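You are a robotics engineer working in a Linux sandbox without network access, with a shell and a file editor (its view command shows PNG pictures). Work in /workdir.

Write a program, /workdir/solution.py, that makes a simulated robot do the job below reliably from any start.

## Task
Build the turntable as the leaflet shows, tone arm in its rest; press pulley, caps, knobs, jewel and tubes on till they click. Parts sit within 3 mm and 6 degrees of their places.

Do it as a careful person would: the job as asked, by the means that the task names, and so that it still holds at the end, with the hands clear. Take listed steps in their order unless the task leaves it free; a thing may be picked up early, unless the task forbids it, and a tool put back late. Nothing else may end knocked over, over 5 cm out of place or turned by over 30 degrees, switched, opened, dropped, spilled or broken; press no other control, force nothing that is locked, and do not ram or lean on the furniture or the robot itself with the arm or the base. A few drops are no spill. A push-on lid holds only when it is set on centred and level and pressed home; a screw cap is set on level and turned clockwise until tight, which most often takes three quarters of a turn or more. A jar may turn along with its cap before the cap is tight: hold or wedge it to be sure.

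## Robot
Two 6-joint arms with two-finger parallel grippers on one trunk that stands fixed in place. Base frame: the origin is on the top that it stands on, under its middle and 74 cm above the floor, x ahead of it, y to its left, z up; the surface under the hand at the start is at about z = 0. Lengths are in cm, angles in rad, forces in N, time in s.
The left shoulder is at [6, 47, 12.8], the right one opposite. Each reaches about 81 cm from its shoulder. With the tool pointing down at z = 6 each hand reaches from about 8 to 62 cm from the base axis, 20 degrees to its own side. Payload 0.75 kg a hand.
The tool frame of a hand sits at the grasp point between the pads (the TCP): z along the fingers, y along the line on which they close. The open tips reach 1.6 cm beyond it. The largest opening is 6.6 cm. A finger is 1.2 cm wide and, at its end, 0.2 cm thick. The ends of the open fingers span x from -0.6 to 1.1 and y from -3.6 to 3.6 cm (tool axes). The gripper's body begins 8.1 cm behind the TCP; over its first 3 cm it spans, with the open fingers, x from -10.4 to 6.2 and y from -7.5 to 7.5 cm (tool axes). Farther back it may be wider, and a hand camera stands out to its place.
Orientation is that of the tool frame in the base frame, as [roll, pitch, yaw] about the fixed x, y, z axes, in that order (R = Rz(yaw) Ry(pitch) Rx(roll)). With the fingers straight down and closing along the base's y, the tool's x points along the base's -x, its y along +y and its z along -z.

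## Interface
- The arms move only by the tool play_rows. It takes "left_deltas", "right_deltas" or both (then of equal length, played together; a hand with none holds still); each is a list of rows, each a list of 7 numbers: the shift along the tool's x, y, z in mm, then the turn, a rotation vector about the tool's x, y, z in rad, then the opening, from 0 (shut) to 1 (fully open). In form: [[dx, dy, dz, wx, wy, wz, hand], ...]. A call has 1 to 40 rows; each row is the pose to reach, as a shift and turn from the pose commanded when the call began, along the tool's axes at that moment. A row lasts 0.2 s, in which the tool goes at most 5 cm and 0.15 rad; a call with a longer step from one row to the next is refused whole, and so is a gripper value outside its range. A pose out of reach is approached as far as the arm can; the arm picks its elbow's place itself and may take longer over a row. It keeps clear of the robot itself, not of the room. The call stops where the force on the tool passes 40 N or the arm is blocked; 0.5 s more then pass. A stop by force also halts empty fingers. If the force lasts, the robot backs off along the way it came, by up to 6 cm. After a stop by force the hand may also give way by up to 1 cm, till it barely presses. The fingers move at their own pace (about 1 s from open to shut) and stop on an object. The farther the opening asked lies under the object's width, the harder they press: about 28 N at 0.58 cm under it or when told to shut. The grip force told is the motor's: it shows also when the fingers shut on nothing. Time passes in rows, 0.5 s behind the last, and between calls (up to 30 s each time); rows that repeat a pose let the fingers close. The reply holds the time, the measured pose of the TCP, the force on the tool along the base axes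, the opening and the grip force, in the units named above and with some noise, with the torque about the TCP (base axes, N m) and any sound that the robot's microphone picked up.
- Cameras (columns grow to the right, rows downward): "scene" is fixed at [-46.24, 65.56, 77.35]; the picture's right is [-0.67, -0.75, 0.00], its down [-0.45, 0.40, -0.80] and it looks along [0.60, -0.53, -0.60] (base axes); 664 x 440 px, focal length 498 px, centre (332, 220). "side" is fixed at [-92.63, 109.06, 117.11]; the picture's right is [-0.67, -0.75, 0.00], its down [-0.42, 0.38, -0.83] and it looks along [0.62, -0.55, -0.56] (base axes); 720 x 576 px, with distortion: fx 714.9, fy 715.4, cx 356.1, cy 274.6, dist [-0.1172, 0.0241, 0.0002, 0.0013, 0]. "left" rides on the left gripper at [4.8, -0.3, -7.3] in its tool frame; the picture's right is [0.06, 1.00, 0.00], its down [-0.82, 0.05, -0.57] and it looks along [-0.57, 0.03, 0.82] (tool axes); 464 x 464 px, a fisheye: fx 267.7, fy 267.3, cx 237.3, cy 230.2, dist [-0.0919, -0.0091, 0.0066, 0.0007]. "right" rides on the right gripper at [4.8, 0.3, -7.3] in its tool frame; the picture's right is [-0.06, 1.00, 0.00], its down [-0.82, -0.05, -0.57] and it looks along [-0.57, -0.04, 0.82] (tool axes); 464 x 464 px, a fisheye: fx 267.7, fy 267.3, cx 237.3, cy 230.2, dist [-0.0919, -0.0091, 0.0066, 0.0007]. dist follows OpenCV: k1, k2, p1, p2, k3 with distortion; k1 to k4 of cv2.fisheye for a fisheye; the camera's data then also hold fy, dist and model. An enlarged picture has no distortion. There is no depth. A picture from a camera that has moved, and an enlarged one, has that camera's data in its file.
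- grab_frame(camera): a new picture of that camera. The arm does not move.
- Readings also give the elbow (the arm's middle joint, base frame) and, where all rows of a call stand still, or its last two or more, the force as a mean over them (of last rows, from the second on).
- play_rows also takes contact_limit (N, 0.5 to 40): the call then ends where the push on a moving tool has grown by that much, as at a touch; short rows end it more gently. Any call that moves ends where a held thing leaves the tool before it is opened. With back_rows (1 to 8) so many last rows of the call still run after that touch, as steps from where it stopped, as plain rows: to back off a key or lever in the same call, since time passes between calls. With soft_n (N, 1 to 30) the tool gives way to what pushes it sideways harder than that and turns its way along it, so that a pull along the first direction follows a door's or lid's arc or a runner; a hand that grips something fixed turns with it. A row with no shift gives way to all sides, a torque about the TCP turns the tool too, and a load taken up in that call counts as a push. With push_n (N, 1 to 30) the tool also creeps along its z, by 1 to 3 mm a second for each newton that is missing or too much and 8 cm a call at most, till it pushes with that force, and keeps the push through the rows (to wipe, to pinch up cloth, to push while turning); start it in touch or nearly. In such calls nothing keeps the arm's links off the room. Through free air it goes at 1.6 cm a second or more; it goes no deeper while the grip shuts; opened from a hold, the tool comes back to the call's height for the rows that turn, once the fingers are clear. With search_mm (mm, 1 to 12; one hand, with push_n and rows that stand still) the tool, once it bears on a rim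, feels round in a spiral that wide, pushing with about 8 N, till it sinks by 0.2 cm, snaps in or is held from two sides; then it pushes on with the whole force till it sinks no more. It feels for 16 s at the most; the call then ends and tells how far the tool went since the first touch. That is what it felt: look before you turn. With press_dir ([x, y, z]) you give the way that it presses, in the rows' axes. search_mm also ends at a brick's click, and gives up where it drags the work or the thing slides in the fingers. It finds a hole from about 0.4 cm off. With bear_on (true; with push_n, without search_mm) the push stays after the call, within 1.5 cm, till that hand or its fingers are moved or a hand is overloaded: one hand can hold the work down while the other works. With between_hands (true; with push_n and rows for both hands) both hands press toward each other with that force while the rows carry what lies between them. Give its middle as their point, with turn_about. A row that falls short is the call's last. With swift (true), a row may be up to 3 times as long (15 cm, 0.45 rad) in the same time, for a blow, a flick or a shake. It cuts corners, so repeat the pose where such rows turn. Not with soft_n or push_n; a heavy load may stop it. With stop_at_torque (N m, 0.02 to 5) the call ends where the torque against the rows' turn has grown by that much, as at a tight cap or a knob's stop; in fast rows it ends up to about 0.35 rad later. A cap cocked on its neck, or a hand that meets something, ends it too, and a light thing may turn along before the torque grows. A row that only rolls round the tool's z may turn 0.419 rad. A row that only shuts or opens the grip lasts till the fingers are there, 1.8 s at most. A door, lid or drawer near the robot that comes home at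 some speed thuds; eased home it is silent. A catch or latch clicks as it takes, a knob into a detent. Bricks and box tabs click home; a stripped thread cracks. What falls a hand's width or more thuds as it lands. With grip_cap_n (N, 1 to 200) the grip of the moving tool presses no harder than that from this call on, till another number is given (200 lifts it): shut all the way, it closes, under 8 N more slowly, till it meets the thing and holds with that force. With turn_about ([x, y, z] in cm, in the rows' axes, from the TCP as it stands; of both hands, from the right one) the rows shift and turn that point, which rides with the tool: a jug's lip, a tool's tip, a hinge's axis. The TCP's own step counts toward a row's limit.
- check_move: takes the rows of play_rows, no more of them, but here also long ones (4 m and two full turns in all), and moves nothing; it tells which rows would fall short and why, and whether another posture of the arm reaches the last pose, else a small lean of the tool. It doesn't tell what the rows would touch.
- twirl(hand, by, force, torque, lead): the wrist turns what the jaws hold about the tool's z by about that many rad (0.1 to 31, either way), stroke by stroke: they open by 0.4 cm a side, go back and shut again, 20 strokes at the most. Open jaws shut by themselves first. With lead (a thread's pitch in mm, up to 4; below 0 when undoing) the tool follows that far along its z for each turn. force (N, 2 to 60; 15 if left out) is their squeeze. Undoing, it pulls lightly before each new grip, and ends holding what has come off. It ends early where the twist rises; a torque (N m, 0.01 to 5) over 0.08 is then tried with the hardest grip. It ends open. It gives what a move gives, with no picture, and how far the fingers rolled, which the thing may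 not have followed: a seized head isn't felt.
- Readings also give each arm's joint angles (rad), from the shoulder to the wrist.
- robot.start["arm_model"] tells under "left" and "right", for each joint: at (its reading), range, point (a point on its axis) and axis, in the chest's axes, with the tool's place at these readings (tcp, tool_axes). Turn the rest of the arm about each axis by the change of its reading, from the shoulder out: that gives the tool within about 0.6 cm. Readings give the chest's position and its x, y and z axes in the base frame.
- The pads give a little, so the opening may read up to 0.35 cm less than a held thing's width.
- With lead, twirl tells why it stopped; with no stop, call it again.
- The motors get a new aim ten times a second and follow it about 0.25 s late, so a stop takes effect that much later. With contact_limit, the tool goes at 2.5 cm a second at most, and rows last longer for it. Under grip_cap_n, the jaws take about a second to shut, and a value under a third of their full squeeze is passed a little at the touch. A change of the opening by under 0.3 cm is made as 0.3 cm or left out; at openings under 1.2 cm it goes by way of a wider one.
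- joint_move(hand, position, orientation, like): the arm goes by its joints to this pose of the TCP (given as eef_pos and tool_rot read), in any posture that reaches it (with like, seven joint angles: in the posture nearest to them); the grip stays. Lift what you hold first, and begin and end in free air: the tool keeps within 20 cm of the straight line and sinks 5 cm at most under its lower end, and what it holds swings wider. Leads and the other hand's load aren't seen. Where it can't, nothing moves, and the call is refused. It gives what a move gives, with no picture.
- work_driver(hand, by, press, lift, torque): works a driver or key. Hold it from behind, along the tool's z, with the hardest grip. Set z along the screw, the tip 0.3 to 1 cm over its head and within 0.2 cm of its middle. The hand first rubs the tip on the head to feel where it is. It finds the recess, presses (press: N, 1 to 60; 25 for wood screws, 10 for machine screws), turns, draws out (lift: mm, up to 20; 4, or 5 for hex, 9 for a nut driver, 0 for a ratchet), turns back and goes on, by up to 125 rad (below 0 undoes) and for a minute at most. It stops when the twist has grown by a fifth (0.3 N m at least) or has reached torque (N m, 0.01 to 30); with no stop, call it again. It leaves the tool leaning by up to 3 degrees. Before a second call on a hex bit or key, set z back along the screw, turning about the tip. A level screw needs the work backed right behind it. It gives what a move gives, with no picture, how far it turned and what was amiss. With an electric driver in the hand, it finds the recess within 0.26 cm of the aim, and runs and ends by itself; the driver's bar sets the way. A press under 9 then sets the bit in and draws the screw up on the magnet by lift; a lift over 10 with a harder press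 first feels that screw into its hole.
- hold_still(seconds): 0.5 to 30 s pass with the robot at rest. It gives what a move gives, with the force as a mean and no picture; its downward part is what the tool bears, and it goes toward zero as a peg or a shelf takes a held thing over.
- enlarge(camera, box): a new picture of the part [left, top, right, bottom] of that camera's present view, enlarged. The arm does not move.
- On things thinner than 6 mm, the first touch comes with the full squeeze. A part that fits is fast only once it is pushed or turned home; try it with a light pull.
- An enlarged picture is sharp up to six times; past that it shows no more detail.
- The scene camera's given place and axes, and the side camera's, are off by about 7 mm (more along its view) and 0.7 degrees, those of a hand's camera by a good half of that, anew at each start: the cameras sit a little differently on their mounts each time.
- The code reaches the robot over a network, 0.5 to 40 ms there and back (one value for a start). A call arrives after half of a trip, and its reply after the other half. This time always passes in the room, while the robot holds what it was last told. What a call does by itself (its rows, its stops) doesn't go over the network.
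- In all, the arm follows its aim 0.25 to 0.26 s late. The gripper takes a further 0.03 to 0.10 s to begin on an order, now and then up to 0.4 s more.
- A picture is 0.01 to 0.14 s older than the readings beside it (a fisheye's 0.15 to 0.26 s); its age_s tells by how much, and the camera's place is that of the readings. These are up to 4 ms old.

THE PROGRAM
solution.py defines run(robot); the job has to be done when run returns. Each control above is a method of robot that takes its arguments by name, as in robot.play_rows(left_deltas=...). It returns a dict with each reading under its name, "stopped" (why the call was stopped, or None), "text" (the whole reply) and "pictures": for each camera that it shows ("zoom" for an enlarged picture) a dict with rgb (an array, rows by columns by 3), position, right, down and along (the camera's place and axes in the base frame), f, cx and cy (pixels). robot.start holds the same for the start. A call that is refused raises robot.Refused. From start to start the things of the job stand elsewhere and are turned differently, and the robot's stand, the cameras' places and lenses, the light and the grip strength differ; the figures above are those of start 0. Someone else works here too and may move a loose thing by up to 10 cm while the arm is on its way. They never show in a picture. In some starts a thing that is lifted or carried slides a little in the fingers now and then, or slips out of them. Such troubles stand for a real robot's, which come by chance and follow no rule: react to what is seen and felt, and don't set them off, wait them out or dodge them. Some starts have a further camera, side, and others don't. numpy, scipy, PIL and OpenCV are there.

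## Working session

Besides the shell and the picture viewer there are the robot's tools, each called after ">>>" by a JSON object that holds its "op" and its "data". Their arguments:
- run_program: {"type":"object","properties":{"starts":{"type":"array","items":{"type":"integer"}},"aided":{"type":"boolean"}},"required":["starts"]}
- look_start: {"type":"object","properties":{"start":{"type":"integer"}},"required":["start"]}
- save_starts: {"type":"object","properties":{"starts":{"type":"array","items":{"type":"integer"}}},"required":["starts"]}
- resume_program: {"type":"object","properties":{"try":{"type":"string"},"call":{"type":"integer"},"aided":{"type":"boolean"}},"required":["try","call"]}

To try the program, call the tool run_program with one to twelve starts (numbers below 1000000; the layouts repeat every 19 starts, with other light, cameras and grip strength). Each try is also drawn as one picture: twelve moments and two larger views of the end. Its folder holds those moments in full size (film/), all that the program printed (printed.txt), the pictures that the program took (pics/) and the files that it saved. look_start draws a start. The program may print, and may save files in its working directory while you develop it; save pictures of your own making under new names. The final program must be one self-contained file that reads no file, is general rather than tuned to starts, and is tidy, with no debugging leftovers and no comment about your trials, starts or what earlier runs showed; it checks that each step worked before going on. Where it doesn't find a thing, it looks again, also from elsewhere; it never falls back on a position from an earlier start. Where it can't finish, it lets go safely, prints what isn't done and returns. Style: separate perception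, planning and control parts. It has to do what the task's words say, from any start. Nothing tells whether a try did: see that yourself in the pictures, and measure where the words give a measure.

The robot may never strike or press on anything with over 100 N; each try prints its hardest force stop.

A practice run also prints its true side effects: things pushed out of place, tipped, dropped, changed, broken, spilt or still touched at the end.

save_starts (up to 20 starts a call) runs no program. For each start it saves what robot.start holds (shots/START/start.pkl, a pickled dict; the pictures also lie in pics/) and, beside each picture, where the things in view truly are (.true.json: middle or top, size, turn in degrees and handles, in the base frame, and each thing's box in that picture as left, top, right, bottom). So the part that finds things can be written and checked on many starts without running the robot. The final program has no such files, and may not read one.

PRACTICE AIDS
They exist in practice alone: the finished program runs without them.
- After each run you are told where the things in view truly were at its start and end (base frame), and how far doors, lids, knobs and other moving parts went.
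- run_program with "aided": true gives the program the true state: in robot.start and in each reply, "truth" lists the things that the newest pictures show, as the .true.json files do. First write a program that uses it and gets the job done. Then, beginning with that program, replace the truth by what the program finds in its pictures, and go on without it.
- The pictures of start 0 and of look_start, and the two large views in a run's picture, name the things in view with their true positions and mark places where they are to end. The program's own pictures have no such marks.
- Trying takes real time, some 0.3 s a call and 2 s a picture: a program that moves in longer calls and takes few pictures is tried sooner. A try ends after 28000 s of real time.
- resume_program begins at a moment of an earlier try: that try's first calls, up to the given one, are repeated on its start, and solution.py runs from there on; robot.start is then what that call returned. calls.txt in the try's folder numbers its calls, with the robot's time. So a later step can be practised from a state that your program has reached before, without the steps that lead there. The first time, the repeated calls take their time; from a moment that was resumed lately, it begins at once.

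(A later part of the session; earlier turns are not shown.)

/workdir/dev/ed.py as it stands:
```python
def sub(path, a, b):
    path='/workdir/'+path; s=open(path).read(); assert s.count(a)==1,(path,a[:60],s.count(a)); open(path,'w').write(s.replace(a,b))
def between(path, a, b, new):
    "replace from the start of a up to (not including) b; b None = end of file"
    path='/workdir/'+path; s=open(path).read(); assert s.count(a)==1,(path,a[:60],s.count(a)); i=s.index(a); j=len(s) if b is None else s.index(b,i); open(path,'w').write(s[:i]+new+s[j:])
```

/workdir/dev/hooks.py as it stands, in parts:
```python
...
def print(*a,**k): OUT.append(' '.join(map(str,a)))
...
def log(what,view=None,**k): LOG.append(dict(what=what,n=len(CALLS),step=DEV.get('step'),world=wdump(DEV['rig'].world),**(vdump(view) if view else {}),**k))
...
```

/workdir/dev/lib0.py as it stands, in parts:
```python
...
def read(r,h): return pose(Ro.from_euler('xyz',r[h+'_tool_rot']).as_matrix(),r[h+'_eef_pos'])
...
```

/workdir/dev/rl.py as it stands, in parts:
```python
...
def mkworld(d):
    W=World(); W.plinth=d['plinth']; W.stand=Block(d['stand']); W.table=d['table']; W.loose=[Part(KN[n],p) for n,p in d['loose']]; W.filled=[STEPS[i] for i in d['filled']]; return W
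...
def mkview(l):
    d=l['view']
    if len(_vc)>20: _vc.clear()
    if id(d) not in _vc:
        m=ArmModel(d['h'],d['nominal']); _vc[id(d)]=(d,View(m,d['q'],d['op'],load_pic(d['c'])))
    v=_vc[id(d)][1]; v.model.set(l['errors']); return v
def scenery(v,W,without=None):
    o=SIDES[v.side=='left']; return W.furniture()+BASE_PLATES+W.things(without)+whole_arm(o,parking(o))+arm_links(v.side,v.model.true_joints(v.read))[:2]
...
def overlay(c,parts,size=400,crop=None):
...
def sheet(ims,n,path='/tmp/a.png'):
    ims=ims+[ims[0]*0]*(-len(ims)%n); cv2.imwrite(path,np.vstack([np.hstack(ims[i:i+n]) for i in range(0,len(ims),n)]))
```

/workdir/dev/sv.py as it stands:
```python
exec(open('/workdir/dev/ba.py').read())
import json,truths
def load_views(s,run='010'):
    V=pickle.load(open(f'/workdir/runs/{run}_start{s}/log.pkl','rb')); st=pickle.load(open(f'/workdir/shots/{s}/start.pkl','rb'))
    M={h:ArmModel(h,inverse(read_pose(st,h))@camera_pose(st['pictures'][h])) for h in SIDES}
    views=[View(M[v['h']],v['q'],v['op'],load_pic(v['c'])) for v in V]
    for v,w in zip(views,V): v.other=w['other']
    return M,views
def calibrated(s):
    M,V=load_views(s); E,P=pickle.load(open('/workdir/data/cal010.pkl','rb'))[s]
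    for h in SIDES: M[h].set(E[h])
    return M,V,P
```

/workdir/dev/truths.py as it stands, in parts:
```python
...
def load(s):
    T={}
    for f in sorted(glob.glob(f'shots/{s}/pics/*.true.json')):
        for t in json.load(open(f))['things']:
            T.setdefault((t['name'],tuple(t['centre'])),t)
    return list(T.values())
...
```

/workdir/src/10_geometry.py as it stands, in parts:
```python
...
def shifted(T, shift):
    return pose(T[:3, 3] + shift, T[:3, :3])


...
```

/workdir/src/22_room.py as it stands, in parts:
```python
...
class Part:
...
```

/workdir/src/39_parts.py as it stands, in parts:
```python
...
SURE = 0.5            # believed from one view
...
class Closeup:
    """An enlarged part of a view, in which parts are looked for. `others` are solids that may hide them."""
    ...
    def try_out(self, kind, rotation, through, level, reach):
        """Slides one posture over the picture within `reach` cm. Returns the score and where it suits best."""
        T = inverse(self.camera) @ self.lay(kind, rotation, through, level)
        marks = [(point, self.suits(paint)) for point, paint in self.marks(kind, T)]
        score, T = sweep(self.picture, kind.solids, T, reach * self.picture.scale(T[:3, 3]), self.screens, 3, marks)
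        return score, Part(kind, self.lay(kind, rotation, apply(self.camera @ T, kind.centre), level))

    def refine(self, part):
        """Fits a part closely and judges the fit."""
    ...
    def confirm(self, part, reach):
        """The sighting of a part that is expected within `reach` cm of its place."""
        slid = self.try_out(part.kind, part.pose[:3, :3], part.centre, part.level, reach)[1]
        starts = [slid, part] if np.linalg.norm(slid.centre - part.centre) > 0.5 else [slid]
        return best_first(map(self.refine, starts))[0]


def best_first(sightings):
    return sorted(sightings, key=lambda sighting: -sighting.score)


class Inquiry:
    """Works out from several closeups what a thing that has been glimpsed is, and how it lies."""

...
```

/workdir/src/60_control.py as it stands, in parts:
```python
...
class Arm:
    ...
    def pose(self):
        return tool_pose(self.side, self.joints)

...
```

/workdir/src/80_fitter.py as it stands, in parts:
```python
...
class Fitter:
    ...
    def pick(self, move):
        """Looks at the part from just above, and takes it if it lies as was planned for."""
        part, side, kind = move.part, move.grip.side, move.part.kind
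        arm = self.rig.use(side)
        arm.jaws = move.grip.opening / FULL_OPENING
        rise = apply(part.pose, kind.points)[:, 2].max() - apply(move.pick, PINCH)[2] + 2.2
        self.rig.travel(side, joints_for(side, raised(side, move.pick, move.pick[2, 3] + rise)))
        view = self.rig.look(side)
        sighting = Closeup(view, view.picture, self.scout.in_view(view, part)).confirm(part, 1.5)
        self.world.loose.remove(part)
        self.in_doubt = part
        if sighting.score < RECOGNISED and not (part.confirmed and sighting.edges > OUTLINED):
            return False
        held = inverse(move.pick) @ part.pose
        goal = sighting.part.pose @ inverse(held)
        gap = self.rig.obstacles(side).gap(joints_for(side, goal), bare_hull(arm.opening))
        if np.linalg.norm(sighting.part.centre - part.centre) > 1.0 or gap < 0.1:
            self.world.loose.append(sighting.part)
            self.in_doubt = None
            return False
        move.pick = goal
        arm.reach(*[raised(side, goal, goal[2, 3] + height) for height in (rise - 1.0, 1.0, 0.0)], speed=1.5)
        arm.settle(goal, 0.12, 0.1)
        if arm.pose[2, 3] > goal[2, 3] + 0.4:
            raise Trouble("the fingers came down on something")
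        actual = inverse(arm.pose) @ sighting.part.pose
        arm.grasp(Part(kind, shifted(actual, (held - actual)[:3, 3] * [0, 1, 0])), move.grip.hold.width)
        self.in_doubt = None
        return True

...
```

View /tmp/a.png

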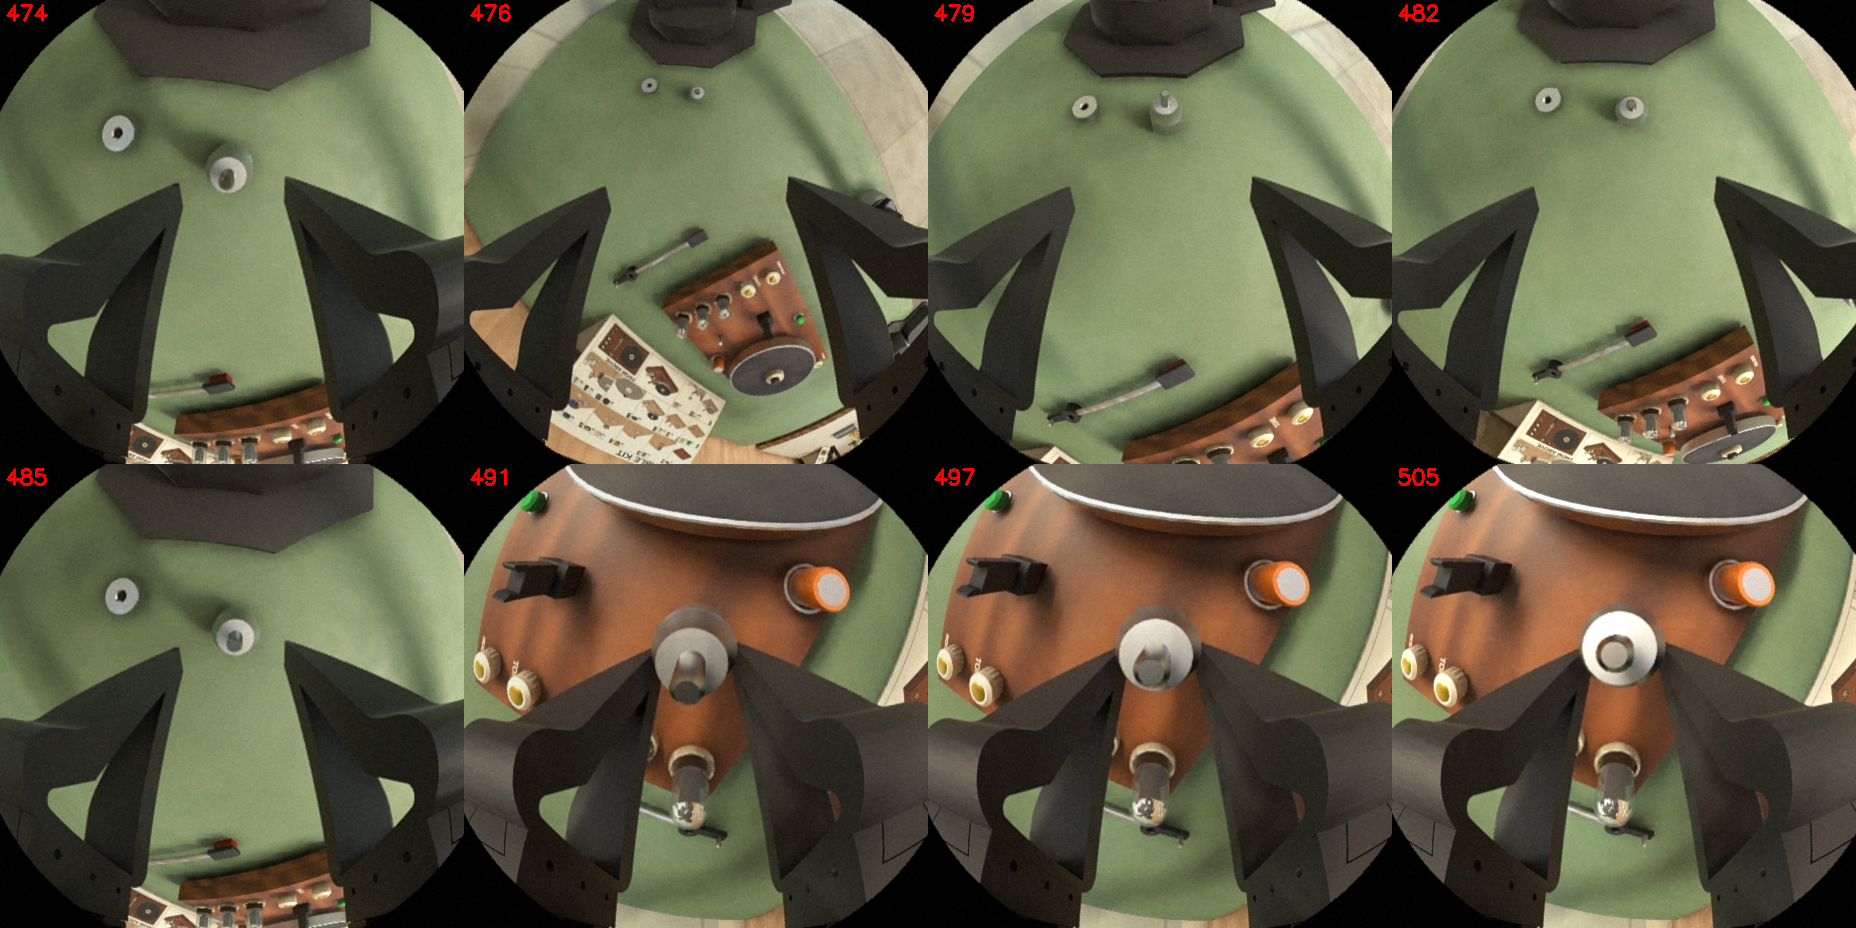

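```bash
cd /workdir; python3 - <<'E'
import glob,re,collections
S=collections.defaultdict(list)
for f in sorted(glob.glob('runs/04[1479]_start*/dev.txt')+glob.glob('runs/037_start*/dev.txt')):
    step=None; last=None
    lines=open(f).read().split('\n')
    for i,l in enumerate(lines):
        m=re.match(r'(\d+) (.*) call',l)
        if m: step=m[2]
        if l.startswith(' move'): mv=l
        if l.startswith(' hover') and not lines[i+1].startswith(' hover'):
            s=float(l.split()[1])
            if lines[i-1].startswith(' hover'): s=max(s,float(lines[i-1].split()[1]))
            if mv.startswith(' move  '): S[step].append((s,f.split('/')[1],lines[i+1].startswith(' held'),' '.join(mv.split()[1:5])))
for k,v in S.items():
    v.sort(); print(k,len(v),'median',v[len(v)//2][0],[(a,b[1:3]+'/'+b[9:],'H' if c else '',d) for a,b,c,d in v if 0.2<a<0.5])
E
grep -n "PILLAR = " -A4 src/15_kit.py; sed -n 1,150p src/15_kit.py
```

```text
motor 70 median 0.62 [(0.29, '37/44', '', 'left 0 -30 ly'), (0.44, '37/44', '', 'left 0 -50 ly'), (0.45, '37/44', 'H', 'left 0 45 ly'), (0.45, '37/44', 'H', 'left 0 50 ly'), (0.46, '37/44', 'H', 'left 0 -40 ly'), (0.46, '37/44', 'H', 'left 0 -45 ly')]
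motor pulley 82 median 0.74 []
idler wheel 53 median 0.79 []
thrust bearing 56 median 0.71 []
drive drum 56 median 0.7 []
idler cap 71 median 0.74 []
lamp jewel 57 median 0.7 []
knob 189 median 0.74 []
capacitor 71 median 0.79 []
tube 209 median 0.59 [(0.47, '44/67', 'H', 'right 0 90 ly'), (0.47, '47/80', 'H', 'right 0 50 ly'), (0.49, '37/41', 'H', 'right 0 50 ly')]
platter 60 median 0.79 []
spindle cap 71 median 0.7 []
arm rest 56 median 0.6 [(0.48, '49/91', 'H', 'right 90 0 up'), (0.49, '44/64', 'H', 'right 0 0 up')]
arm pillar 86 median 0.64 [(0.29, '41/52', '', 'right 0 0 up'), (0.29, '41/53', '', 'right 0 0 up'), (0.29, '49/93', 'H', 'right 0 -12 up'), (0.32, '49/93', '', 'right 0 -12 up'), (0.33, '44/60', '', 'left 180 -30 ly'), (0.44, '44/60', '', 'left 180 -20 ly'), (0.46, '44/60', '', 'left 180 -50 ly'), (0.47, '44/60', '', 'left 180 -20 ly'), (0.48, '44/60', '', 'left 0 -30 ly')]
tone arm 61 median 0.66 []
counterweight 54 median 0.63 [(0.37, '44/68', 'H', 'right 0 20 up'), (0.38, '44/68', '', 'right 0 20 up'), (0.46, '41/49', 'H', 'right 0 20 up')]
209:PILLAR = Kind("arm pillar",
210-              [Lathe([(1.3, 0.0), (1.3, 2.4), (0.9, 3.0), (0.9, 3.98)], [(0.45, 0.0), (1.3, 0.05), (1.3, 2.4), (0.9, 3.98)]),
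211-               pin(0, 0, 0.35, 3.98, 5.78)],
212-              [band("steel", 0.63, 3.98), band("steel", 0.08, 5.78)], [Hold(2.6, 1.3)], polished=True,
213-              lying_paint=gleam("steel", 1.3, 0.0, 2.4) + gleam("steel", 0.9, 3.0, 3.98) + gleam("steel", 0.35, 3.98, 5.56))
# =============================================================================
# The kit: shapes of the plinth and the parts (cm), and the leaflet's steps
# =============================================================================

DECK_HEIGHT = 4.6     # the plinth's frame lies in the middle of its deck
DECK_CORNER = np.array([17.0, 11.0])
MAT_HEIGHT = 2.5      # of the platter's top above its foot


def pin(x, y, radius, foot, top):
    tip = max(radius - 0.12, radius * 2 / 3)
    return post(x, y, [(radius, foot), (radius, top - 0.22), (tip, top)], [(radius, foot), (tip, top)])


def socket(x, y, outer, inner, height):
    return post(x, y, [(outer, 0.0), (outer, height - 0.13)], [(outer, 0.0), (outer, height), (inner, height - 0.12)])


def knob_shaft(x, y):
    corners = [(x + 0.605 * math.sin(k * math.pi / 3), y + 0.605 * math.cos(k * math.pi / 3), z)
               for k in range(6) for z in (0.0, 0.21)]
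    return [Block(corners), pin(x, y, 0.3, 0.21, 1.2)]


WELL, IDLER_PIN, SPINDLE = (-12.82, 0.5), (-11.14, 2.45), (-7.0, 0.5)
LAMP, CAPACITOR_RING, PILLAR_PIN, REST_PEG = (1.8, -9.0), (1.2, 8.8), (6.2, 5.5), (6.2, -3.5)
KNOB_SHAFTS = [(-14.9, -8.3), (13.8, -3.8), (13.8, -8.2)]
TUBE_SOCKETS = [(13.8, 8.5), (13.8, 4.6), (13.8, 0.7)]

PLINTH = [box((-17.0, 17.0), (-11.0, 11.0), (-3.72, 0.0)),
          post(*WELL, [(1.97, -0.1), (1.97, 0.02)], [(1.97, 0.025)]),
          post(*IDLER_PIN, [(0.5, 0.0), (0.5, 1.4)]), pin(*IDLER_PIN, 0.3, 1.4, 3.0),
          pin(*SPINDLE, 0.36, 0.0, 6.32),
          post(*LAMP, [(0.9, 0.0), (0.9, 0.23)], [(0.9, 0.23)]), pin(*LAMP, 0.4, 0.23, 1.03),
          socket(*CAPACITOR_RING, 1.325, 1.037, 1.0), pin(*PILLAR_PIN, 0.4, 0.0, 2.2),
          Block([(REST_PEG[0] + i * x, REST_PEG[1] + j * y, z) for i in (-1, 1) for j in (-1, 1)
                 for x, y, z in ((0.3, 0.6, 0.0), (0.3, 0.6, 1.41), (0.176, 0.475, 1.62))]),
          *[solid for shaft in KNOB_SHAFTS for solid in knob_shaft(*shaft)],
          *[socket(*place, 1.428, 1.14, 0.7) for place in TUBE_SOCKETS]]


def wheel(radius, height, bore, *marks, chamfer=0.06):
    side = [(radius, chamfer), (radius, height - chamfer), (radius - chamfer, height)]
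    return [Lathe([(radius - chamfer, 0.0), *side], side + [(r, z) for r in (bore, *marks) for z in (0.0, height)])]


def cap(radius, height, bore, *marks, chamfer=0.06):
    profile = [(radius - chamfer, 0.0), (radius, chamfer), (radius, height - 0.3), (radius - 0.3, height)][not chamfer:]
    return [Lathe(profile, profile + [(bore, 0.0), (bore + 0.12, 0.0)] + [(r, height) for r in marks])]


# Hues against that of the green table (see `hue`): the usual one, and its spread.
PAINTS = {"table": ((0.0, 0.0, -0.1), (0.05, 0.05, 0.35)), "wood": ((0.75, -0.12, -0.3), (0.17, 0.13, 0.35)),
          "black": ((0.16, 0.21, -0.8), (0.06, 0.07, 0.32)), "steel": ((0.15, 0.21, 0.2), (0.05, 0.05, 0.33)),
          "cream": ((0.19, 0.08, 0.25), (0.06, 0.07, 0.4)), "glass": ((0.1, 0.13, -0.38), (0.06, 0.08, 0.28)),
          "brass": ((0.41, -0.8, -0.4), (0.11, 0.28, 0.45)), "brown": ((0.37, 0.01, -0.8), (0.11, 0.08, 0.3)),
          "orange": ((0.62, -0.38, -0.25), (0.13, 0.18, 0.4)), "red": ((1.15, 0.07, -0.48), (0.16, 0.11, 0.32)),
          "green": ((-0.83, -0.48, -0.48), (0.18, 0.12, 0.3)), "blue": ((-0.2, 0.53, -0.15), (0.12, 0.12, 0.35)),
          "hole": ((0.2, 0.0, -1.5), (0.9, 0.7, 0.42)), "dull": ((0.15, 0.0, -0.6), (0.15, 0.15, 0.5))}


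def band(colour, radius, height):
    """A circle of points where a part has this colour."""
    return colour, sample_circle(radius + 0.005, height + 0.005, 0.35)[0]


def stripe(colour, start, end):
    return colour, sample_line(np.array(start), np.array(end), 0.25)[0]


def gleam(colour, radius, foot, top):
    """Stripes along the upper side of a cylinder that lies with its x axis down."""
    return [stripe(colour, *[rot_z(turn) @ [-radius - 0.005, 0.0, z] for z in (foot, top)]) for turn in (-0.5, 0.0, 0.5)]


def faces(colour, radius, height):
    """Such circles on the top and on the underside."""
    return [band(colour, radius, height), band(colour, radius, -0.01)]


def underside(colour, radius):
    """Such a circle on a cap's underside, and its dark bore."""
    return [band(colour, radius, -0.01), band("hole", 0.15, -0.01)]


UPRIGHT, LYING, UPSIDE_DOWN = np.eye(3), rot_y(math.pi / 2), rot_y(math.pi)
CAP_RESTS = (UPRIGHT, LYING, rot_y(0.75 * math.pi), UPSIDE_DOWN)


@dataclass(frozen=True, eq=False)
class Hold:
    """A place where the fingers can take a part."""
    width: float            # between the fingers
    height: float           # of the fingertips' ends above the part's foot
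    spin: int = 0           # the way round the part (degrees)
    frame: np.ndarray = None      # that stands in for the part's own, if the hold is good for carrying only
    risk: float = 0.0       # what it costs to plan with this hold
    endwise: bool = False
    slope: float = 0.28     # the most that the line between the fingers may rise along its length


def by_its_ends(length, radius, skews=(0,)):
    """The holds on the two ends of a round part that lies. Those askew are set off towards its top, which is round."""
    lying = pose((0.0, radius, length / 2), turn_between([0.0, 1.0, 0.0], UP))
    return [Hold(length, max(radius - 0.5, 0.25), flip + skew, lying @ pose((skew / 75, 0.0, 0.0)), 2.3 if skew else 1.5, True)
            for flip in (0, 180) for skew in skews]


def by_its_rod(along, rolls, depth, slope):
    """The holds on the tone arm's rod, so far `along` it and rolled about it by so many degrees, with the tips
    `depth` past its axis."""
    frames = [pose((0.0, -along, 1.3), rot_y(math.radians(roll))) @ pose(-1.3 * UP) for roll in rolls]
    return [Hold(0.66, 1.3 - depth, spin, frame, 0.6, slope=slope) for frame in frames for spin in (90, -90)]


@dataclass(eq=False)
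class Kind:
    """A kind of part. Its frame lies at its foot, z up along the axis by which it is fitted."""
    name: str
    solids: list
    paint: list
    holds: list
    turns: int = 0      # 0 if it is round, else how many ways round look the same
    rests: tuple = (UPRIGHT, LYING)     # the ways up in which it can rest, but for those that look the same
    reversible: bool = False    # it is the same either way up
    lying_paint: list = None    # if other: metal mirrors the table, and has its own colour only where it faces up
    polished: bool = False      # its outline is faint when it lies

    def __post_init__(self):
        self.points = np.concatenate([solid.surface(0.3) for solid in self.solids])
        self.centre = (self.points.min(0) + self.points.max(0)) / 2
        self.extent = np.linalg.norm(self.points - self.centre, axis=1).max()
        self.height = self.points[:, 2].max()
        if not self.turns and self.extent < 5.0:
            self.holds = self.holds + by_its_ends(self.height, self.points[:, 0].max())

    @property
    def leanings(self):
        """Some of the ways up in which it can be propped on something."""
        slants = (0.16, 0.4) if self.extent > 5.0 else (0.4,)
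        if self.turns:
            return [rot(sign * slant * axis) @ rest
                    for rest in self.rests for axis in np.eye(3)[:2] for sign in (1, -1) for slant in slants]
        slants += (0.78, 1.17) if self.reversible else (0.78, 1.17, 1.97, 2.36, 2.74)
        return [rot_y(slant) for slant in slants]

    @functools.cache
    def marks(self, lying):
        """Points of known colour, and their colours."""
        paint = lying and self.lying_paint or self.paint
```

```bash
cd /workdir; cat dev/rl.py; cat src/30_picture.py
```

```text
exec(open('/workdir/dev/sv.py').read())
import os
KN={k.name:k for k in KINDS}
def load_log(run,s): return pickle.load(open(f'/workdir/runs/{run:03d}_start{s}/log.pkl','rb'))
def mkworld(d):
    W=World(); W.plinth=d['plinth']; W.stand=Block(d['stand']); W.table=d['table']; W.loose=[Part(KN[n],p) for n,p in d['loose']]; W.filled=[STEPS[i] for i in d['filled']]; return W
_vc={}
def mkview(l):
    d=l['view']
    if len(_vc)>20: _vc.clear()
    if id(d) not in _vc:
        m=ArmModel(d['h'],d['nominal']); _vc[id(d)]=(d,View(m,d['q'],d['op'],load_pic(d['c'])))
    v=_vc[id(d)][1]; v.model.set(l['errors']); return v
def scenery(v,W,without=None):
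    o=SIDES[v.side=='left']; return W.furniture()+BASE_PLATES+W.things(without)+whole_arm(o,parking(o))+arm_links(v.side,v.model.true_joints(v.read))[:2]
def mkclose(l):
    v=mkview(l); W=mkworld(l['world']); p=load_pic(l['zoom'])
    return Closeup(v,p,scenery(v,W)),W
def tdist(s,name,c):
    L=[np.array(t['centre'])-c for t in truths.load(s%19) if name in t['name']]
    return min(L,key=np.linalg.norm) if L else None
def overlay(c,parts,size=400,crop=None):
    im=np.clip(c.picture.rgb[...,::-1],0,255).astype(np.uint8); back=inverse(c.camera); x0=y0=0; w=im.shape[1]
    if crop:
        loc=apply(back,parts[0].centre); m=c.picture.project(loc); w=int(min(2*crop*c.picture.scale(loc),im.shape[0])); x0,y0=np.clip(m-w/2,0,im.shape[0]-w).astype(int); im=im[y0:y0+w,x0:x0+w]
    k=size/w; im=cv2.resize(im,(size,size),interpolation=cv2.INTER_CUBIC)
    for p,col in zip(parts,[(0,0,255),(255,0,0),(0,255,255)]*9):
        pts=edges_in(c.picture,p.kind.solids,back@p.pose,c.screens,pitch=7/k)[0]
        for u in (c.picture.project(apply(back@p.pose,pts))+0.5-[x0,y0])*k: cv2.circle(im,tuple(u.astype(int).tolist()),1,col,-1)
    return im
def crop(l,point,r,size=250,text=''):
    v=mkview(l); pic=load_pic(l['zoom']) if l['what']=='zoom' else v.picture; loc=apply(inverse(v.camera),point); m=pic.project(loc); w=max(int(2*r*pic.scale(loc)),8)
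    im=cv2.resize(cv2.getRectSubPix(np.clip(pic.rgb[...,::-1],0,255).astype(np.uint8).copy(),(w,w),tuple(map(float,m))),(size,size),interpolation=cv2.INTER_CUBIC)
    cv2.putText(im,text or str(l['n']),(3,14),0,0.5,(0,255,255),1); return im
def sheet(ims,n,path='/tmp/a.png'):
    ims=ims+[ims[0]*0]*(-len(ims)%n); cv2.imwrite(path,np.vstack([np.hstack(ims[i:i+n]) for i in range(0,len(ims),n)]))
# =============================================================================
# Perception: pictures, and fitting known shapes to their edges
# =============================================================================

PIXEL_ORIGIN = -0.5
FISHEYE_RADIUS = 250.0
EDGE_NOISE, EDGE_HALF = 1.5, 5.0     # slopes of colour that count as no edge, and as half a clear one


def values_at(image, pixels):
    """An image's values at an array of pixels with two leading dimensions."""
    return cv2.remap(image, np.asarray(pixels, np.float32), None, cv2.INTER_LINEAR, borderMode=cv2.BORDER_REPLICATE)


class Picture:
    """One picture with its lens. Points are given in the camera's frame (right, down, along)."""

    def __init__(self, data):
        rgb = np.asarray(data["rgb"], np.float32)
        self.size = np.array(rgb.shape[1::-1])
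        self.focal = np.array([data["f"], data.get("fy", data["f"])])
        self.centre = np.array([data["cx"], data["cy"]]) + PIXEL_ORIGIN
        self.fisheye = np.array(data["dist"]) if data.get("model") == "fisheye" else None
        self.smooth = cv2.GaussianBlur(rgb, (0, 0), 0.9)
        self.evened = self.smooth * np.float32(np.clip(140 / (np.percentile(rgb, 75) + 1), 0.8, 2.2))

    def project(self, points):
        if self.fisheye is None:
            return points[..., :2] / np.maximum(points[..., 2:], 1e-3) * self.focal + self.centre
        radial = np.linalg.norm(points[..., :2], axis=-1, keepdims=True) + 1e-12
        return points[..., :2] / radial * self.bend(np.arctan2(radial, points[..., 2:])) * self.focal + self.centre

    def bend(self, angle):
        k, a = self.fisheye, angle * angle
        return angle * (1 + a * (k[0] + a * (k[1] + a * (k[2] + a * k[3]))))

    def rays(self, pixels):
        """Unit directions through the given pixels."""
        flat = (np.asarray(pixels, float) - self.centre) / self.focal
        if self.fisheye is None:
            return unit(np.concatenate([flat, np.ones_like(flat[..., :1])], -1))
        table = np.linspace(0, 1.6, 400)
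        angle = np.interp(np.linalg.norm(flat, axis=-1, keepdims=True), self.bend(table), table)
        return np.concatenate([unit(flat) * np.sin(angle), np.cos(angle)], -1)

    def grid(self, stride=1):
        """Unit directions through every `stride`-th pixel."""
        u, v = (np.arange(0, size, stride) + (stride - 1) / 2 for size in self.size)
        return self.rays(np.stack(np.meshgrid(u, v), -1))

    def shows(self, points, margin=3.0):
        pixels = self.project(points)
        inside = np.all((pixels > margin) & (pixels < self.size - 1 - margin), -1) & (points[..., 2] > 0.5)
        if self.fisheye is not None:
            inside &= np.linalg.norm(pixels - self.centre, axis=-1) < FISHEYE_RADIUS - margin
        return inside

    def scale(self, point):
        """Pixels per cm at a point."""
        return self.focal[0] / (np.linalg.norm(point) if self.fisheye is not None else max(point[2], 1.0))

    def trace(self, points, tangents):
        """Pixels of edge points, and the edges' normals in the picture."""
        pixels = self.project(points)
        along = unit(self.project(points + 1e-3 * tangents) - pixels)
        return pixels, np.stack([-along[..., 1], along[..., 0]], -1)

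    def find_edges(self, pixels, normals, reach):
        """For each point, the offset along its normal of the likeliest edge, and that edge's clarity (0 to 1)."""
        steps = np.arange(-reach - 1.5, reach + 1.51, 0.5)
        across = pixels[:, None] + steps[:, None] * normals[:, None]
        aside = np.stack([normals[:, 1], -normals[:, 0]], 1)[:, None] * 1.5
        left, middle, right = (values_at(self.evened, across + side * aside) for side in (-1, 0, 1))
        profile = (left + middle + right) / 3
        slope = np.linalg.norm(profile[:, 2:] - profile[:, :-2], axis=2)
        askew = np.linalg.norm(right - left, axis=2)[:, 2:-2] / 3
        before, here, after = slope[:, :-2], slope[:, 1:-1], slope[:, 2:]
        strength = np.maximum(here - 1.5 * askew - EDGE_NOISE, 0) * ((here >= before) & (here > after))
        clarity = strength / (strength + EDGE_HALF)
        best = np.argmax(clarity * np.exp(-0.8 * (steps[2:-2] / reach) ** 2), axis=1)
        before, here, after, clarity = (a[np.arange(len(best)), best] for a in (before, here, after, clarity))
        fine = 0.25 * (before - after) / np.minimum(before - 2 * here + after, -1e-6)
        return steps[2:-2][best] + np.clip(fine, -0.25, 0.25), clarity

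    @functools.lru_cache(maxsize=6)
    def edge_maps(self, slack):
        """For each of eight edge directions, how clearly such an edge lies within `slack` pixels of each pixel."""
        gx, gy = (cv2.Sobel(self.evened, cv2.CV_32F, *order, scale=1 / 8) for order in ((1, 0), (0, 1)))
        xx, xy, yy = (gx * gx).sum(2), (gx * gy).sum(2), (gy * gy).sum(2)
        maps = []
        for angle in np.arange(8) * math.pi / 8:
            c, s = math.cos(angle), math.sin(angle)
            across, along = (np.sqrt(np.maximum(a * a * xx + 2 * a * b * xy + b * b * yy, 0)) for a, b in ((c, s), (-s, c)))
            strength = np.maximum(across - 1.5 * along - EDGE_NOISE, 0)
            clarity = cv2.dilate(strength / (strength + EDGE_HALF), np.ones((2 * slack + 1,) * 2))
            maps.append(cv2.GaussianBlur(clarity, (0, 0), 0.5 + 0.5 * slack))
        return maps


def showing(picture, T, points, screens):
    """Which points of a thing that stands at T are in the picture and not behind the screens.

    `screens` lists (solids, pose) of other things that may stand in the way.
    """
    keep = picture.shows(apply(T, points))
    for others, at in screens:
        keep[keep] = ~hidden_by(others, inverse(at)[:3, 3], apply(inverse(at) @ T, points[keep]))
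    return keep


def edges_in(picture, solids, T, screens=(), pitch=4.0, most=900):
    """The edge points and tangents of `solids` (in their own frame) that show when they stand at T."""
    nearest = min((apply(T, solid.centre) for solid in solids), key=np.linalg.norm)
    points, tangents = visible_edges(solids, inverse(T)[:3, 3], max(pitch / picture.scale(nearest), 0.02))
    keep = np.flatnonzero(showing(picture, T, points, screens))
    keep = keep[np.unique(np.linspace(0, len(keep) - 1, min(most, len(keep))).astype(int))]
    return points[keep], tangents[keep]


def sweep(picture, solids, T, reach, screens=(), slack=1, marks=()):
    """Slide the outline of `solids` over the picture by up to `reach` pixels. Returns the best score and pose.

    `marks` pairs further points of the solids with maps that tell how well each pixel suits them.
    """
    points, tangents = edges_in(picture, solids, T, screens, most=300)
    if len(points) < 10:
        return 0.0, T
    pixels, normals = picture.trace(apply(T, points), tangents @ T[:3, :3].T)
    bins = np.round(np.arctan2(normals[:, 1], normals[:, 0]) * 8 / math.pi).astype(int) % 8
    maps, reach = picture.edge_maps(slack), int(reach)
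    scores = summed_windows([maps[k] for k in bins], pixels, reach)
    if marks:
        spots, suits = zip(*marks)
        scores = (scores + summed_windows(suits, picture.project(apply(T, spots)), reach)) / 2
    v, u = np.unravel_index(np.argmax(scores), scores.shape)
    middle = pixels.mean(0)
    turn = turn_between(*picture.rays([middle, middle + [u - reach, v - reach]]))
    return float(scores[v, u]), pose(rotation=turn) @ T


def summed_windows(maps, pixels, reach):
    """The mean of the square windows about each pixel in its map."""
    total, side = np.zeros((2 * reach + 1,) * 2, np.float32), 2 * reach + 1
    for image, (u, v) in zip(maps, np.round(pixels).astype(int) - reach):
        window = image[max(v, 0):max(v + side, 0), max(u, 0):max(u + side, 0)]
        total[max(-v, 0):, max(-u, 0):][:window.shape[0], :window.shape[1]] += window
    return total / len(pixels)


@dataclass
class Fit:
    pose: np.ndarray          # of the thing, in the camera's frame
    information: np.ndarray   # what the edges alone tell about nudges of that pose
    support: float            # how clearly the expected edges were found, 0 to 1
    count: int                # edge points that were looked for


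def fit_edges(pictures, solids, start, prior, screens=(), reaches=(8, 5, 3, 2, 2), expected=None):
    """Move `solids` from pose `start` till their edges lie on those of the pictures (all from one viewpoint).

    `prior` is the information matrix that holds the pose near `expected`.
    """
    T, expected = start, start if expected is None else expected
    information, support, count = np.zeros((6, 6)), 0.0, 0
    for reach in reaches:
        found = []
        for picture in pictures:
            points, tangents = edges_in(picture, solids, T, screens)
            if len(points) > 5:
                pixels, normals = picture.trace(apply(T, points), tangents @ T[:3, :3].T)
                offsets, clarity = picture.find_edges(pixels, normals, reach)
                found.append((picture, points, normals, (pixels * normals).sum(1) + offsets, clarity))
        if not found:
            return Fit(T, np.zeros((6, 6)), 0.0, 0)

        def misses(at):
            return np.concatenate([(p.project(apply(at, points)) * normals).sum(1) - levels
                                   for p, points, normals, levels, _ in found])

        clarity = np.concatenate([entry[4] for entry in found])
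        miss = misses(T)
        slopes = np.stack([(misses(nudged(T, step)) - miss) / 1e-4 for step in 1e-4 * np.eye(6)], 1)
        pull, step = difference(expected, T), np.zeros(6)
        for width in (0.6 * reach, 0.4 * reach, 0.3 * reach, 0.25 * reach):
            weights = clarity ** 2 / (1 + ((miss + slopes @ step) / width) ** 2) ** 2 / (0.75 * reach) ** 2
            information = slopes.T @ (weights[:, None] * slopes)
            step = np.linalg.solve(information + prior, prior @ pull - slopes.T @ (weights * miss))
        T = nudged(T, step)
        support, count = float(np.mean(clarity * np.exp(-((miss + slopes @ step) / 1.2) ** 2))), len(miss)
    return Fit(T, information, support, count)
```

```bash
cd /workdir; cat > /tmp/hv.py <<'E'
exec(open('/workdir/dev/rl.py').read())
import glob
# collect all hover looks of polished upright parts
out=[]
for f in sorted(glob.glob('/workdir/runs/04[1479]_start*/log.pkl')+glob.glob('/workdir/runs/037_start*/log.pkl')):
    L=pickle.load(open(f,'rb')); mv=None
    for l in L:
        if l['what']=='move': mv=l
        if l['what']=='look' and l.get('phase')=='pick' and mv: out.append((f.split('/')[3],mv['kind'],mv['pose'],l))
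pickle.dump([o for o in out if o[1] in('arm pillar','counterweight','motor','thrust bearing','arm rest')],open('/tmp/hovers.pkl','wb')); print(len(out))
E
python3 /tmp/hv.py; cat > /tmp/hv2.py <<'E'
exec(open('/workdir/dev/rl.py').read())
H=pickle.load(open('/tmp/hovers.pkl','rb'))
def setup(h):
    r,k,p,l=h; v=mkview(l); W=mkworld(l['world']); part=min((x for x in W.loose if x.kind.name==k),key=lambda x:np.abs(x.pose-p).sum())
    return Closeup(v,v.picture,scenery(v,W,part)),part
if __name__=='__main__':
  ims=[]
  for h in H:
    if h[2][2,2]<.9 or h[1] not in('arm pillar','counterweight'): continue
    c,part=setup(h); s=c.confirm(part,1.5)
    if s.score<0.52:
        best=max((c.refine(Part(part.kind,shifted(part.pose,[x,y,0]))) for x in np.arange(-.6,.61,.3) for y in np.arange(-.6,.61,.3)),key=lambda s:s.score)
        sl=c.try_out(part.kind,part.pose[:3,:3],part.centre,part.level,1.5)[1]
        print(h[0],h[1],round(s.score,2),'slid',(sl.centre-part.centre).round(2),(s.part.centre-part.centre).round(2),'best',round(best.score,2),(best.part.centre-part.centre).round(2))
        ims+=[overlay(c,[sl],300,3),overlay(c,[s.part],300,3),overlay(c,[best.part],300,3)]
  sheet(ims,6)
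E
python3 /tmp/hv2.py
```

```text
1321
041_start49 counterweight 0.46 slid [-0.14 -0.07 -0.01] [0.25 0.13 0.  ] best 0.47 [0.25 0.13 0.  ]
041_start52 arm pillar 0.29 slid [-0.24  0.42  0.02] [-0.44  0.28  0.01] best 0.54 [0.1  0.11 0.02]
041_start53 arm pillar 0.29 slid [-0.19 -0.38  0.01] [-0.22 -0.39  0.01] best 0.58 [ 0.1   0.06 -0.01]
041_start56 counterweight 0.5 slid [-0.04  0.01  0.01] [-0.06  0.03 -0.  ] best 0.51 [-0.05  0.05 -0.02]
044_start68 counterweight 0.38 slid [-0.03 -0.07  0.  ] [0.39 0.13 0.02] best 0.38 [ 0.41  0.15 -0.  ]
044_start68 counterweight 0.37 slid [-0.36 -0.13  0.04] [0.08 0.01 0.05] best 0.37 [0.12 0.03 0.  ]
049_start93 arm pillar 0.32 slid [0.35 0.43 0.02] [-0.08 -0.11 -0.  ] best 0.61 [ 0.48 -0.01  0.06]
049_start93 arm pillar 0.29 slid [ 0.1   0.34 -0.06] [ 0.21  0.55 -0.05] best 0.62 [ 0.04 -0.02  0.04]
```

View /tmp/a.png

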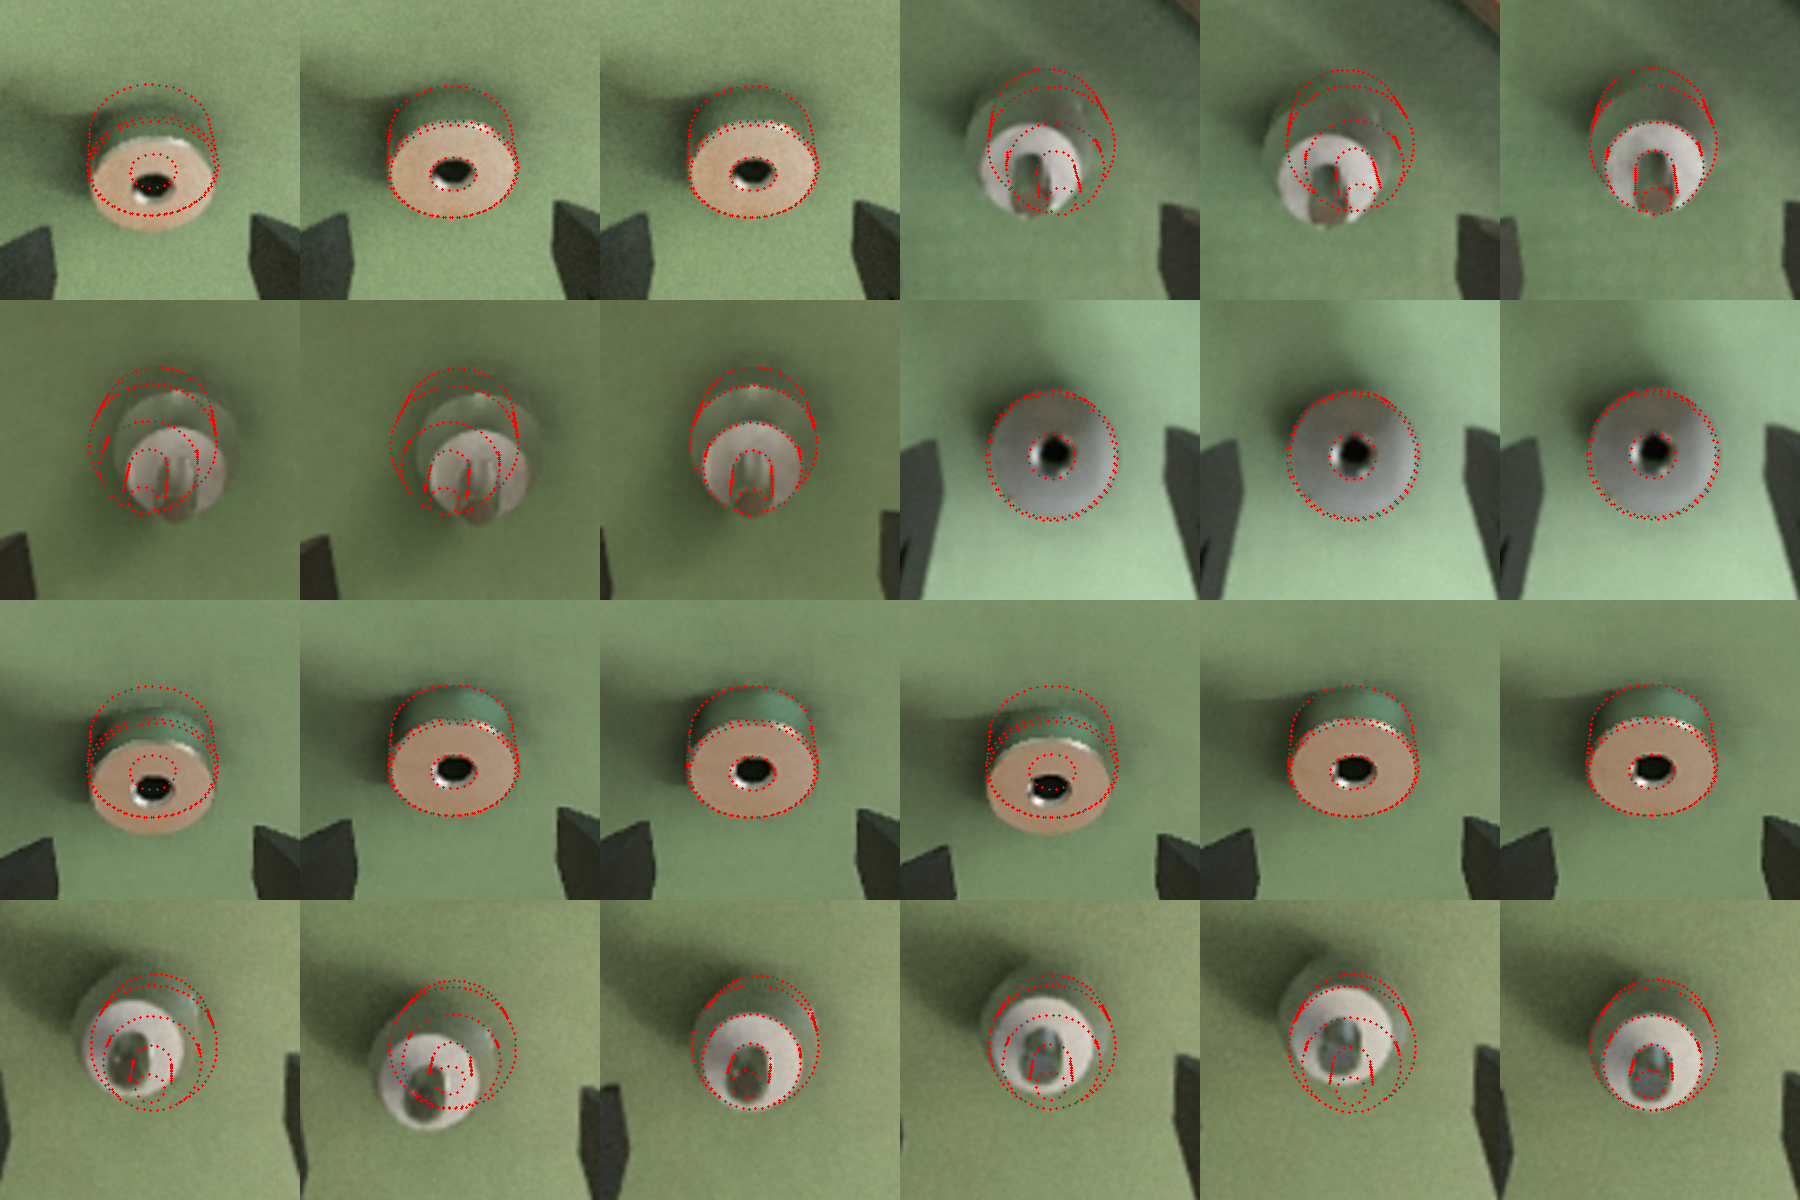

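```bash
cd /workdir; python3 - <<'E'
exec(open('/workdir/dev/ed.py').read())
sub('src/39_parts.py','''        return best_first(map(self.refine, starts))[0]
''','''        return best_first(map(self.refine, starts))[0]

    def pin_down(self, part):
        """The sighting of a part that is about to be taken. If it is unsure, all places nearby are tried."""
        sighting = self.confirm(part, 1.5)
        shifts = () if sighting.score > SURE else (-0.45, -0.15, 0.15, 0.45)
        starts = [Part(part.kind, shifted(part.pose, (x, y, 0.0))) for x in shifts for y in shifts]
        return best_first([sighting, *map(self.refine, starts)])[0]
''')
sub('src/80_fitter.py','.confirm(part, 1.5)','.pin_down(part)')
E
cat dev/sv.py | head -20; sed -i "s/pickle.dump(\[o for o in out if.*,open/pickle.dump(out[::1],open/" /tmp/hv.py; python3 /tmp/hv.py; cat > /tmp/hv3.py <<'E'
__name__='x'
exec(open('/tmp/hv2.py').read())
for h in H:
    c,part=setup(h); s=c.confirm(part,1.5)
    if s.score<0.5:
        t=c.pin_down(part); print(h[0][1:3],h[0][9:],h[1],round(s.score,2),round(s.edges,2),'->',round(t.score,2),round(t.edges,2),round(np.linalg.norm(t.part.centre-s.part.centre),2),flush=True)
E
timeout 570 python3 /tmp/hv3.py 2>&1 | tail -90 | paste - - | column -t -s$'\t'
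```

```text
exec(open('/workdir/dev/ba.py').read())
import json,truths
def load_views(s,run='010'):
    V=pickle.load(open(f'/workdir/runs/{run}_start{s}/log.pkl','rb')); st=pickle.load(open(f'/workdir/shots/{s}/start.pkl','rb'))
    M={h:ArmModel(h,inverse(read_pose(st,h))@camera_pose(st['pictures'][h])) for h in SIDES}
    views=[View(M[v['h']],v['q'],v['op'],load_pic(v['c'])) for v in V]
    for v,w in zip(views,V): v.other=w['other']
    return M,views
def calibrated(s):
    M,V=load_views(s); E,P=pickle.load(open('/workdir/data/cal010.pkl','rb'))[s]
    for h in SIDES: M[h].set(E[h])
    return M,V,P
1321bash: column: command not found
```

```bash
cd /workdir; timeout 570 python3 /tmp/hv3.py > /tmp/hv3.txt 2>&1; tail -90 /tmp/hv3.txt | paste - - -
```

```text
041_start49 counterweight 0.46 slid [-0.14 -0.07 -0.01] [0.25 0.13 0.  ] best 0.47 [0.25 0.13 0.  ]	041_start52 arm pillar 0.29 slid [-0.24  0.42  0.02] [-0.44  0.28  0.01] best 0.54 [0.1  0.11 0.02]	041_start53 arm pillar 0.29 slid [-0.19 -0.38  0.01] [-0.22 -0.39  0.01] best 0.58 [ 0.1   0.06 -0.01]
041_start56 counterweight 0.5 slid [-0.04  0.01  0.01] [-0.06  0.03 -0.  ] best 0.51 [-0.05  0.05 -0.02]	044_start68 counterweight 0.38 slid [-0.03 -0.07  0.  ] [0.39 0.13 0.02] best 0.38 [ 0.41  0.15 -0.  ]	044_start68 counterweight 0.37 slid [-0.36 -0.13  0.04] [0.08 0.01 0.05] best 0.37 [0.12 0.03 0.  ]
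049_start93 arm pillar 0.32 slid [0.35 0.43 0.02] [-0.08 -0.11 -0.  ] best 0.61 [ 0.48 -0.01  0.06]	049_start93 arm pillar 0.29 slid [ 0.1   0.34 -0.06] [ 0.21  0.55 -0.05] best 0.62 [ 0.04 -0.02  0.04]	37 37 motor pulley 0.0 0.0 -> 0.03 0.01 1.75
37 40 platter 0.12 0.03 -> 0.12 0.03 0.0	37 41 knob 0.08 0.02 -> 0.08 0.02 0.0	37 41 tube 0.5 0.35 -> 0.5 0.36 0.01
37 42 motor pulley 0.08 0.03 -> 0.08 0.03 0.0	37 44 motor 0.35 0.28 -> 0.41 0.35 0.29	37 45 arm rest 0.47 0.3 -> 0.47 0.31 0.01
37 46 drive drum 0.06 0.02 -> 0.06 0.02 0.0	41 48 motor 0.09 0.05 -> 0.09 0.05 0.0	41 49 counterweight 0.46 0.47 -> 0.47 0.48 0.0
41 51 lamp jewel 0.05 0.02 -> 0.05 0.02 0.0	41 52 arm pillar 0.29 0.1 -> 0.54 0.49 0.57	41 53 arm pillar 0.29 0.11 -> 0.58 0.51 0.55
41 56 counterweight 0.5 0.28 -> 0.51 0.3 0.02	44 60 platter 0.12 0.03 -> 0.13 0.03 0.1	44 60 arm pillar 0.46 0.24 -> 0.51 0.29 0.9
44 60 arm pillar 0.47 0.24 -> 0.48 0.26 0.02	44 60 arm pillar 0.44 0.22 -> 0.47 0.24 0.02	44 60 arm pillar 0.33 0.12 -> 0.42 0.19 0.26
44 60 arm pillar 0.48 0.27 -> 0.48 0.27 0.0	44 60 arm pillar 0.5 0.29 -> 0.5 0.29 0.0	44 60 arm pillar 0.5 0.29 -> 0.51 0.32 0.01
44 63 spindle cap 0.14 0.09 -> 0.14 0.09 0.0	44 64 arm rest 0.49 0.35 -> 0.5 0.36 0.04	44 67 tube 0.47 0.29 -> 0.48 0.29 0.0
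44 68 knob 0.1 0.03 -> 0.1 0.03 0.0	44 68 counterweight 0.38 0.51 -> 0.38 0.52 0.03	44 68 counterweight 0.37 0.5 -> 0.37 0.5 0.04
44 69 motor 0.08 0.04 -> 0.08 0.04 0.0	47 72 motor pulley 0.04 0.01 -> 0.07 0.02 2.24	47 80 tube 0.47 0.28 -> 0.47 0.29 0.01
47 83 tone arm 0.5 0.37 -> 0.5 0.37 0.01	47 83 motor 0.03 0.0 -> 0.03 0.0 0.0	49 85 motor 0.07 0.03 -> 0.08 0.04 2.03
49 90 tube 0.18 0.07 -> 0.18 0.08 1.4	49 91 arm rest 0.48 0.26 -> 0.48 0.26 0.02	49 93 arm pillar 0.32 0.15 -> 0.61 0.52 0.57
49 93 arm pillar 0.29 0.17 -> 0.62 0.55 0.6	49 95 drive drum 0.09 0.04 -> 0.09 0.04 0.0	
```

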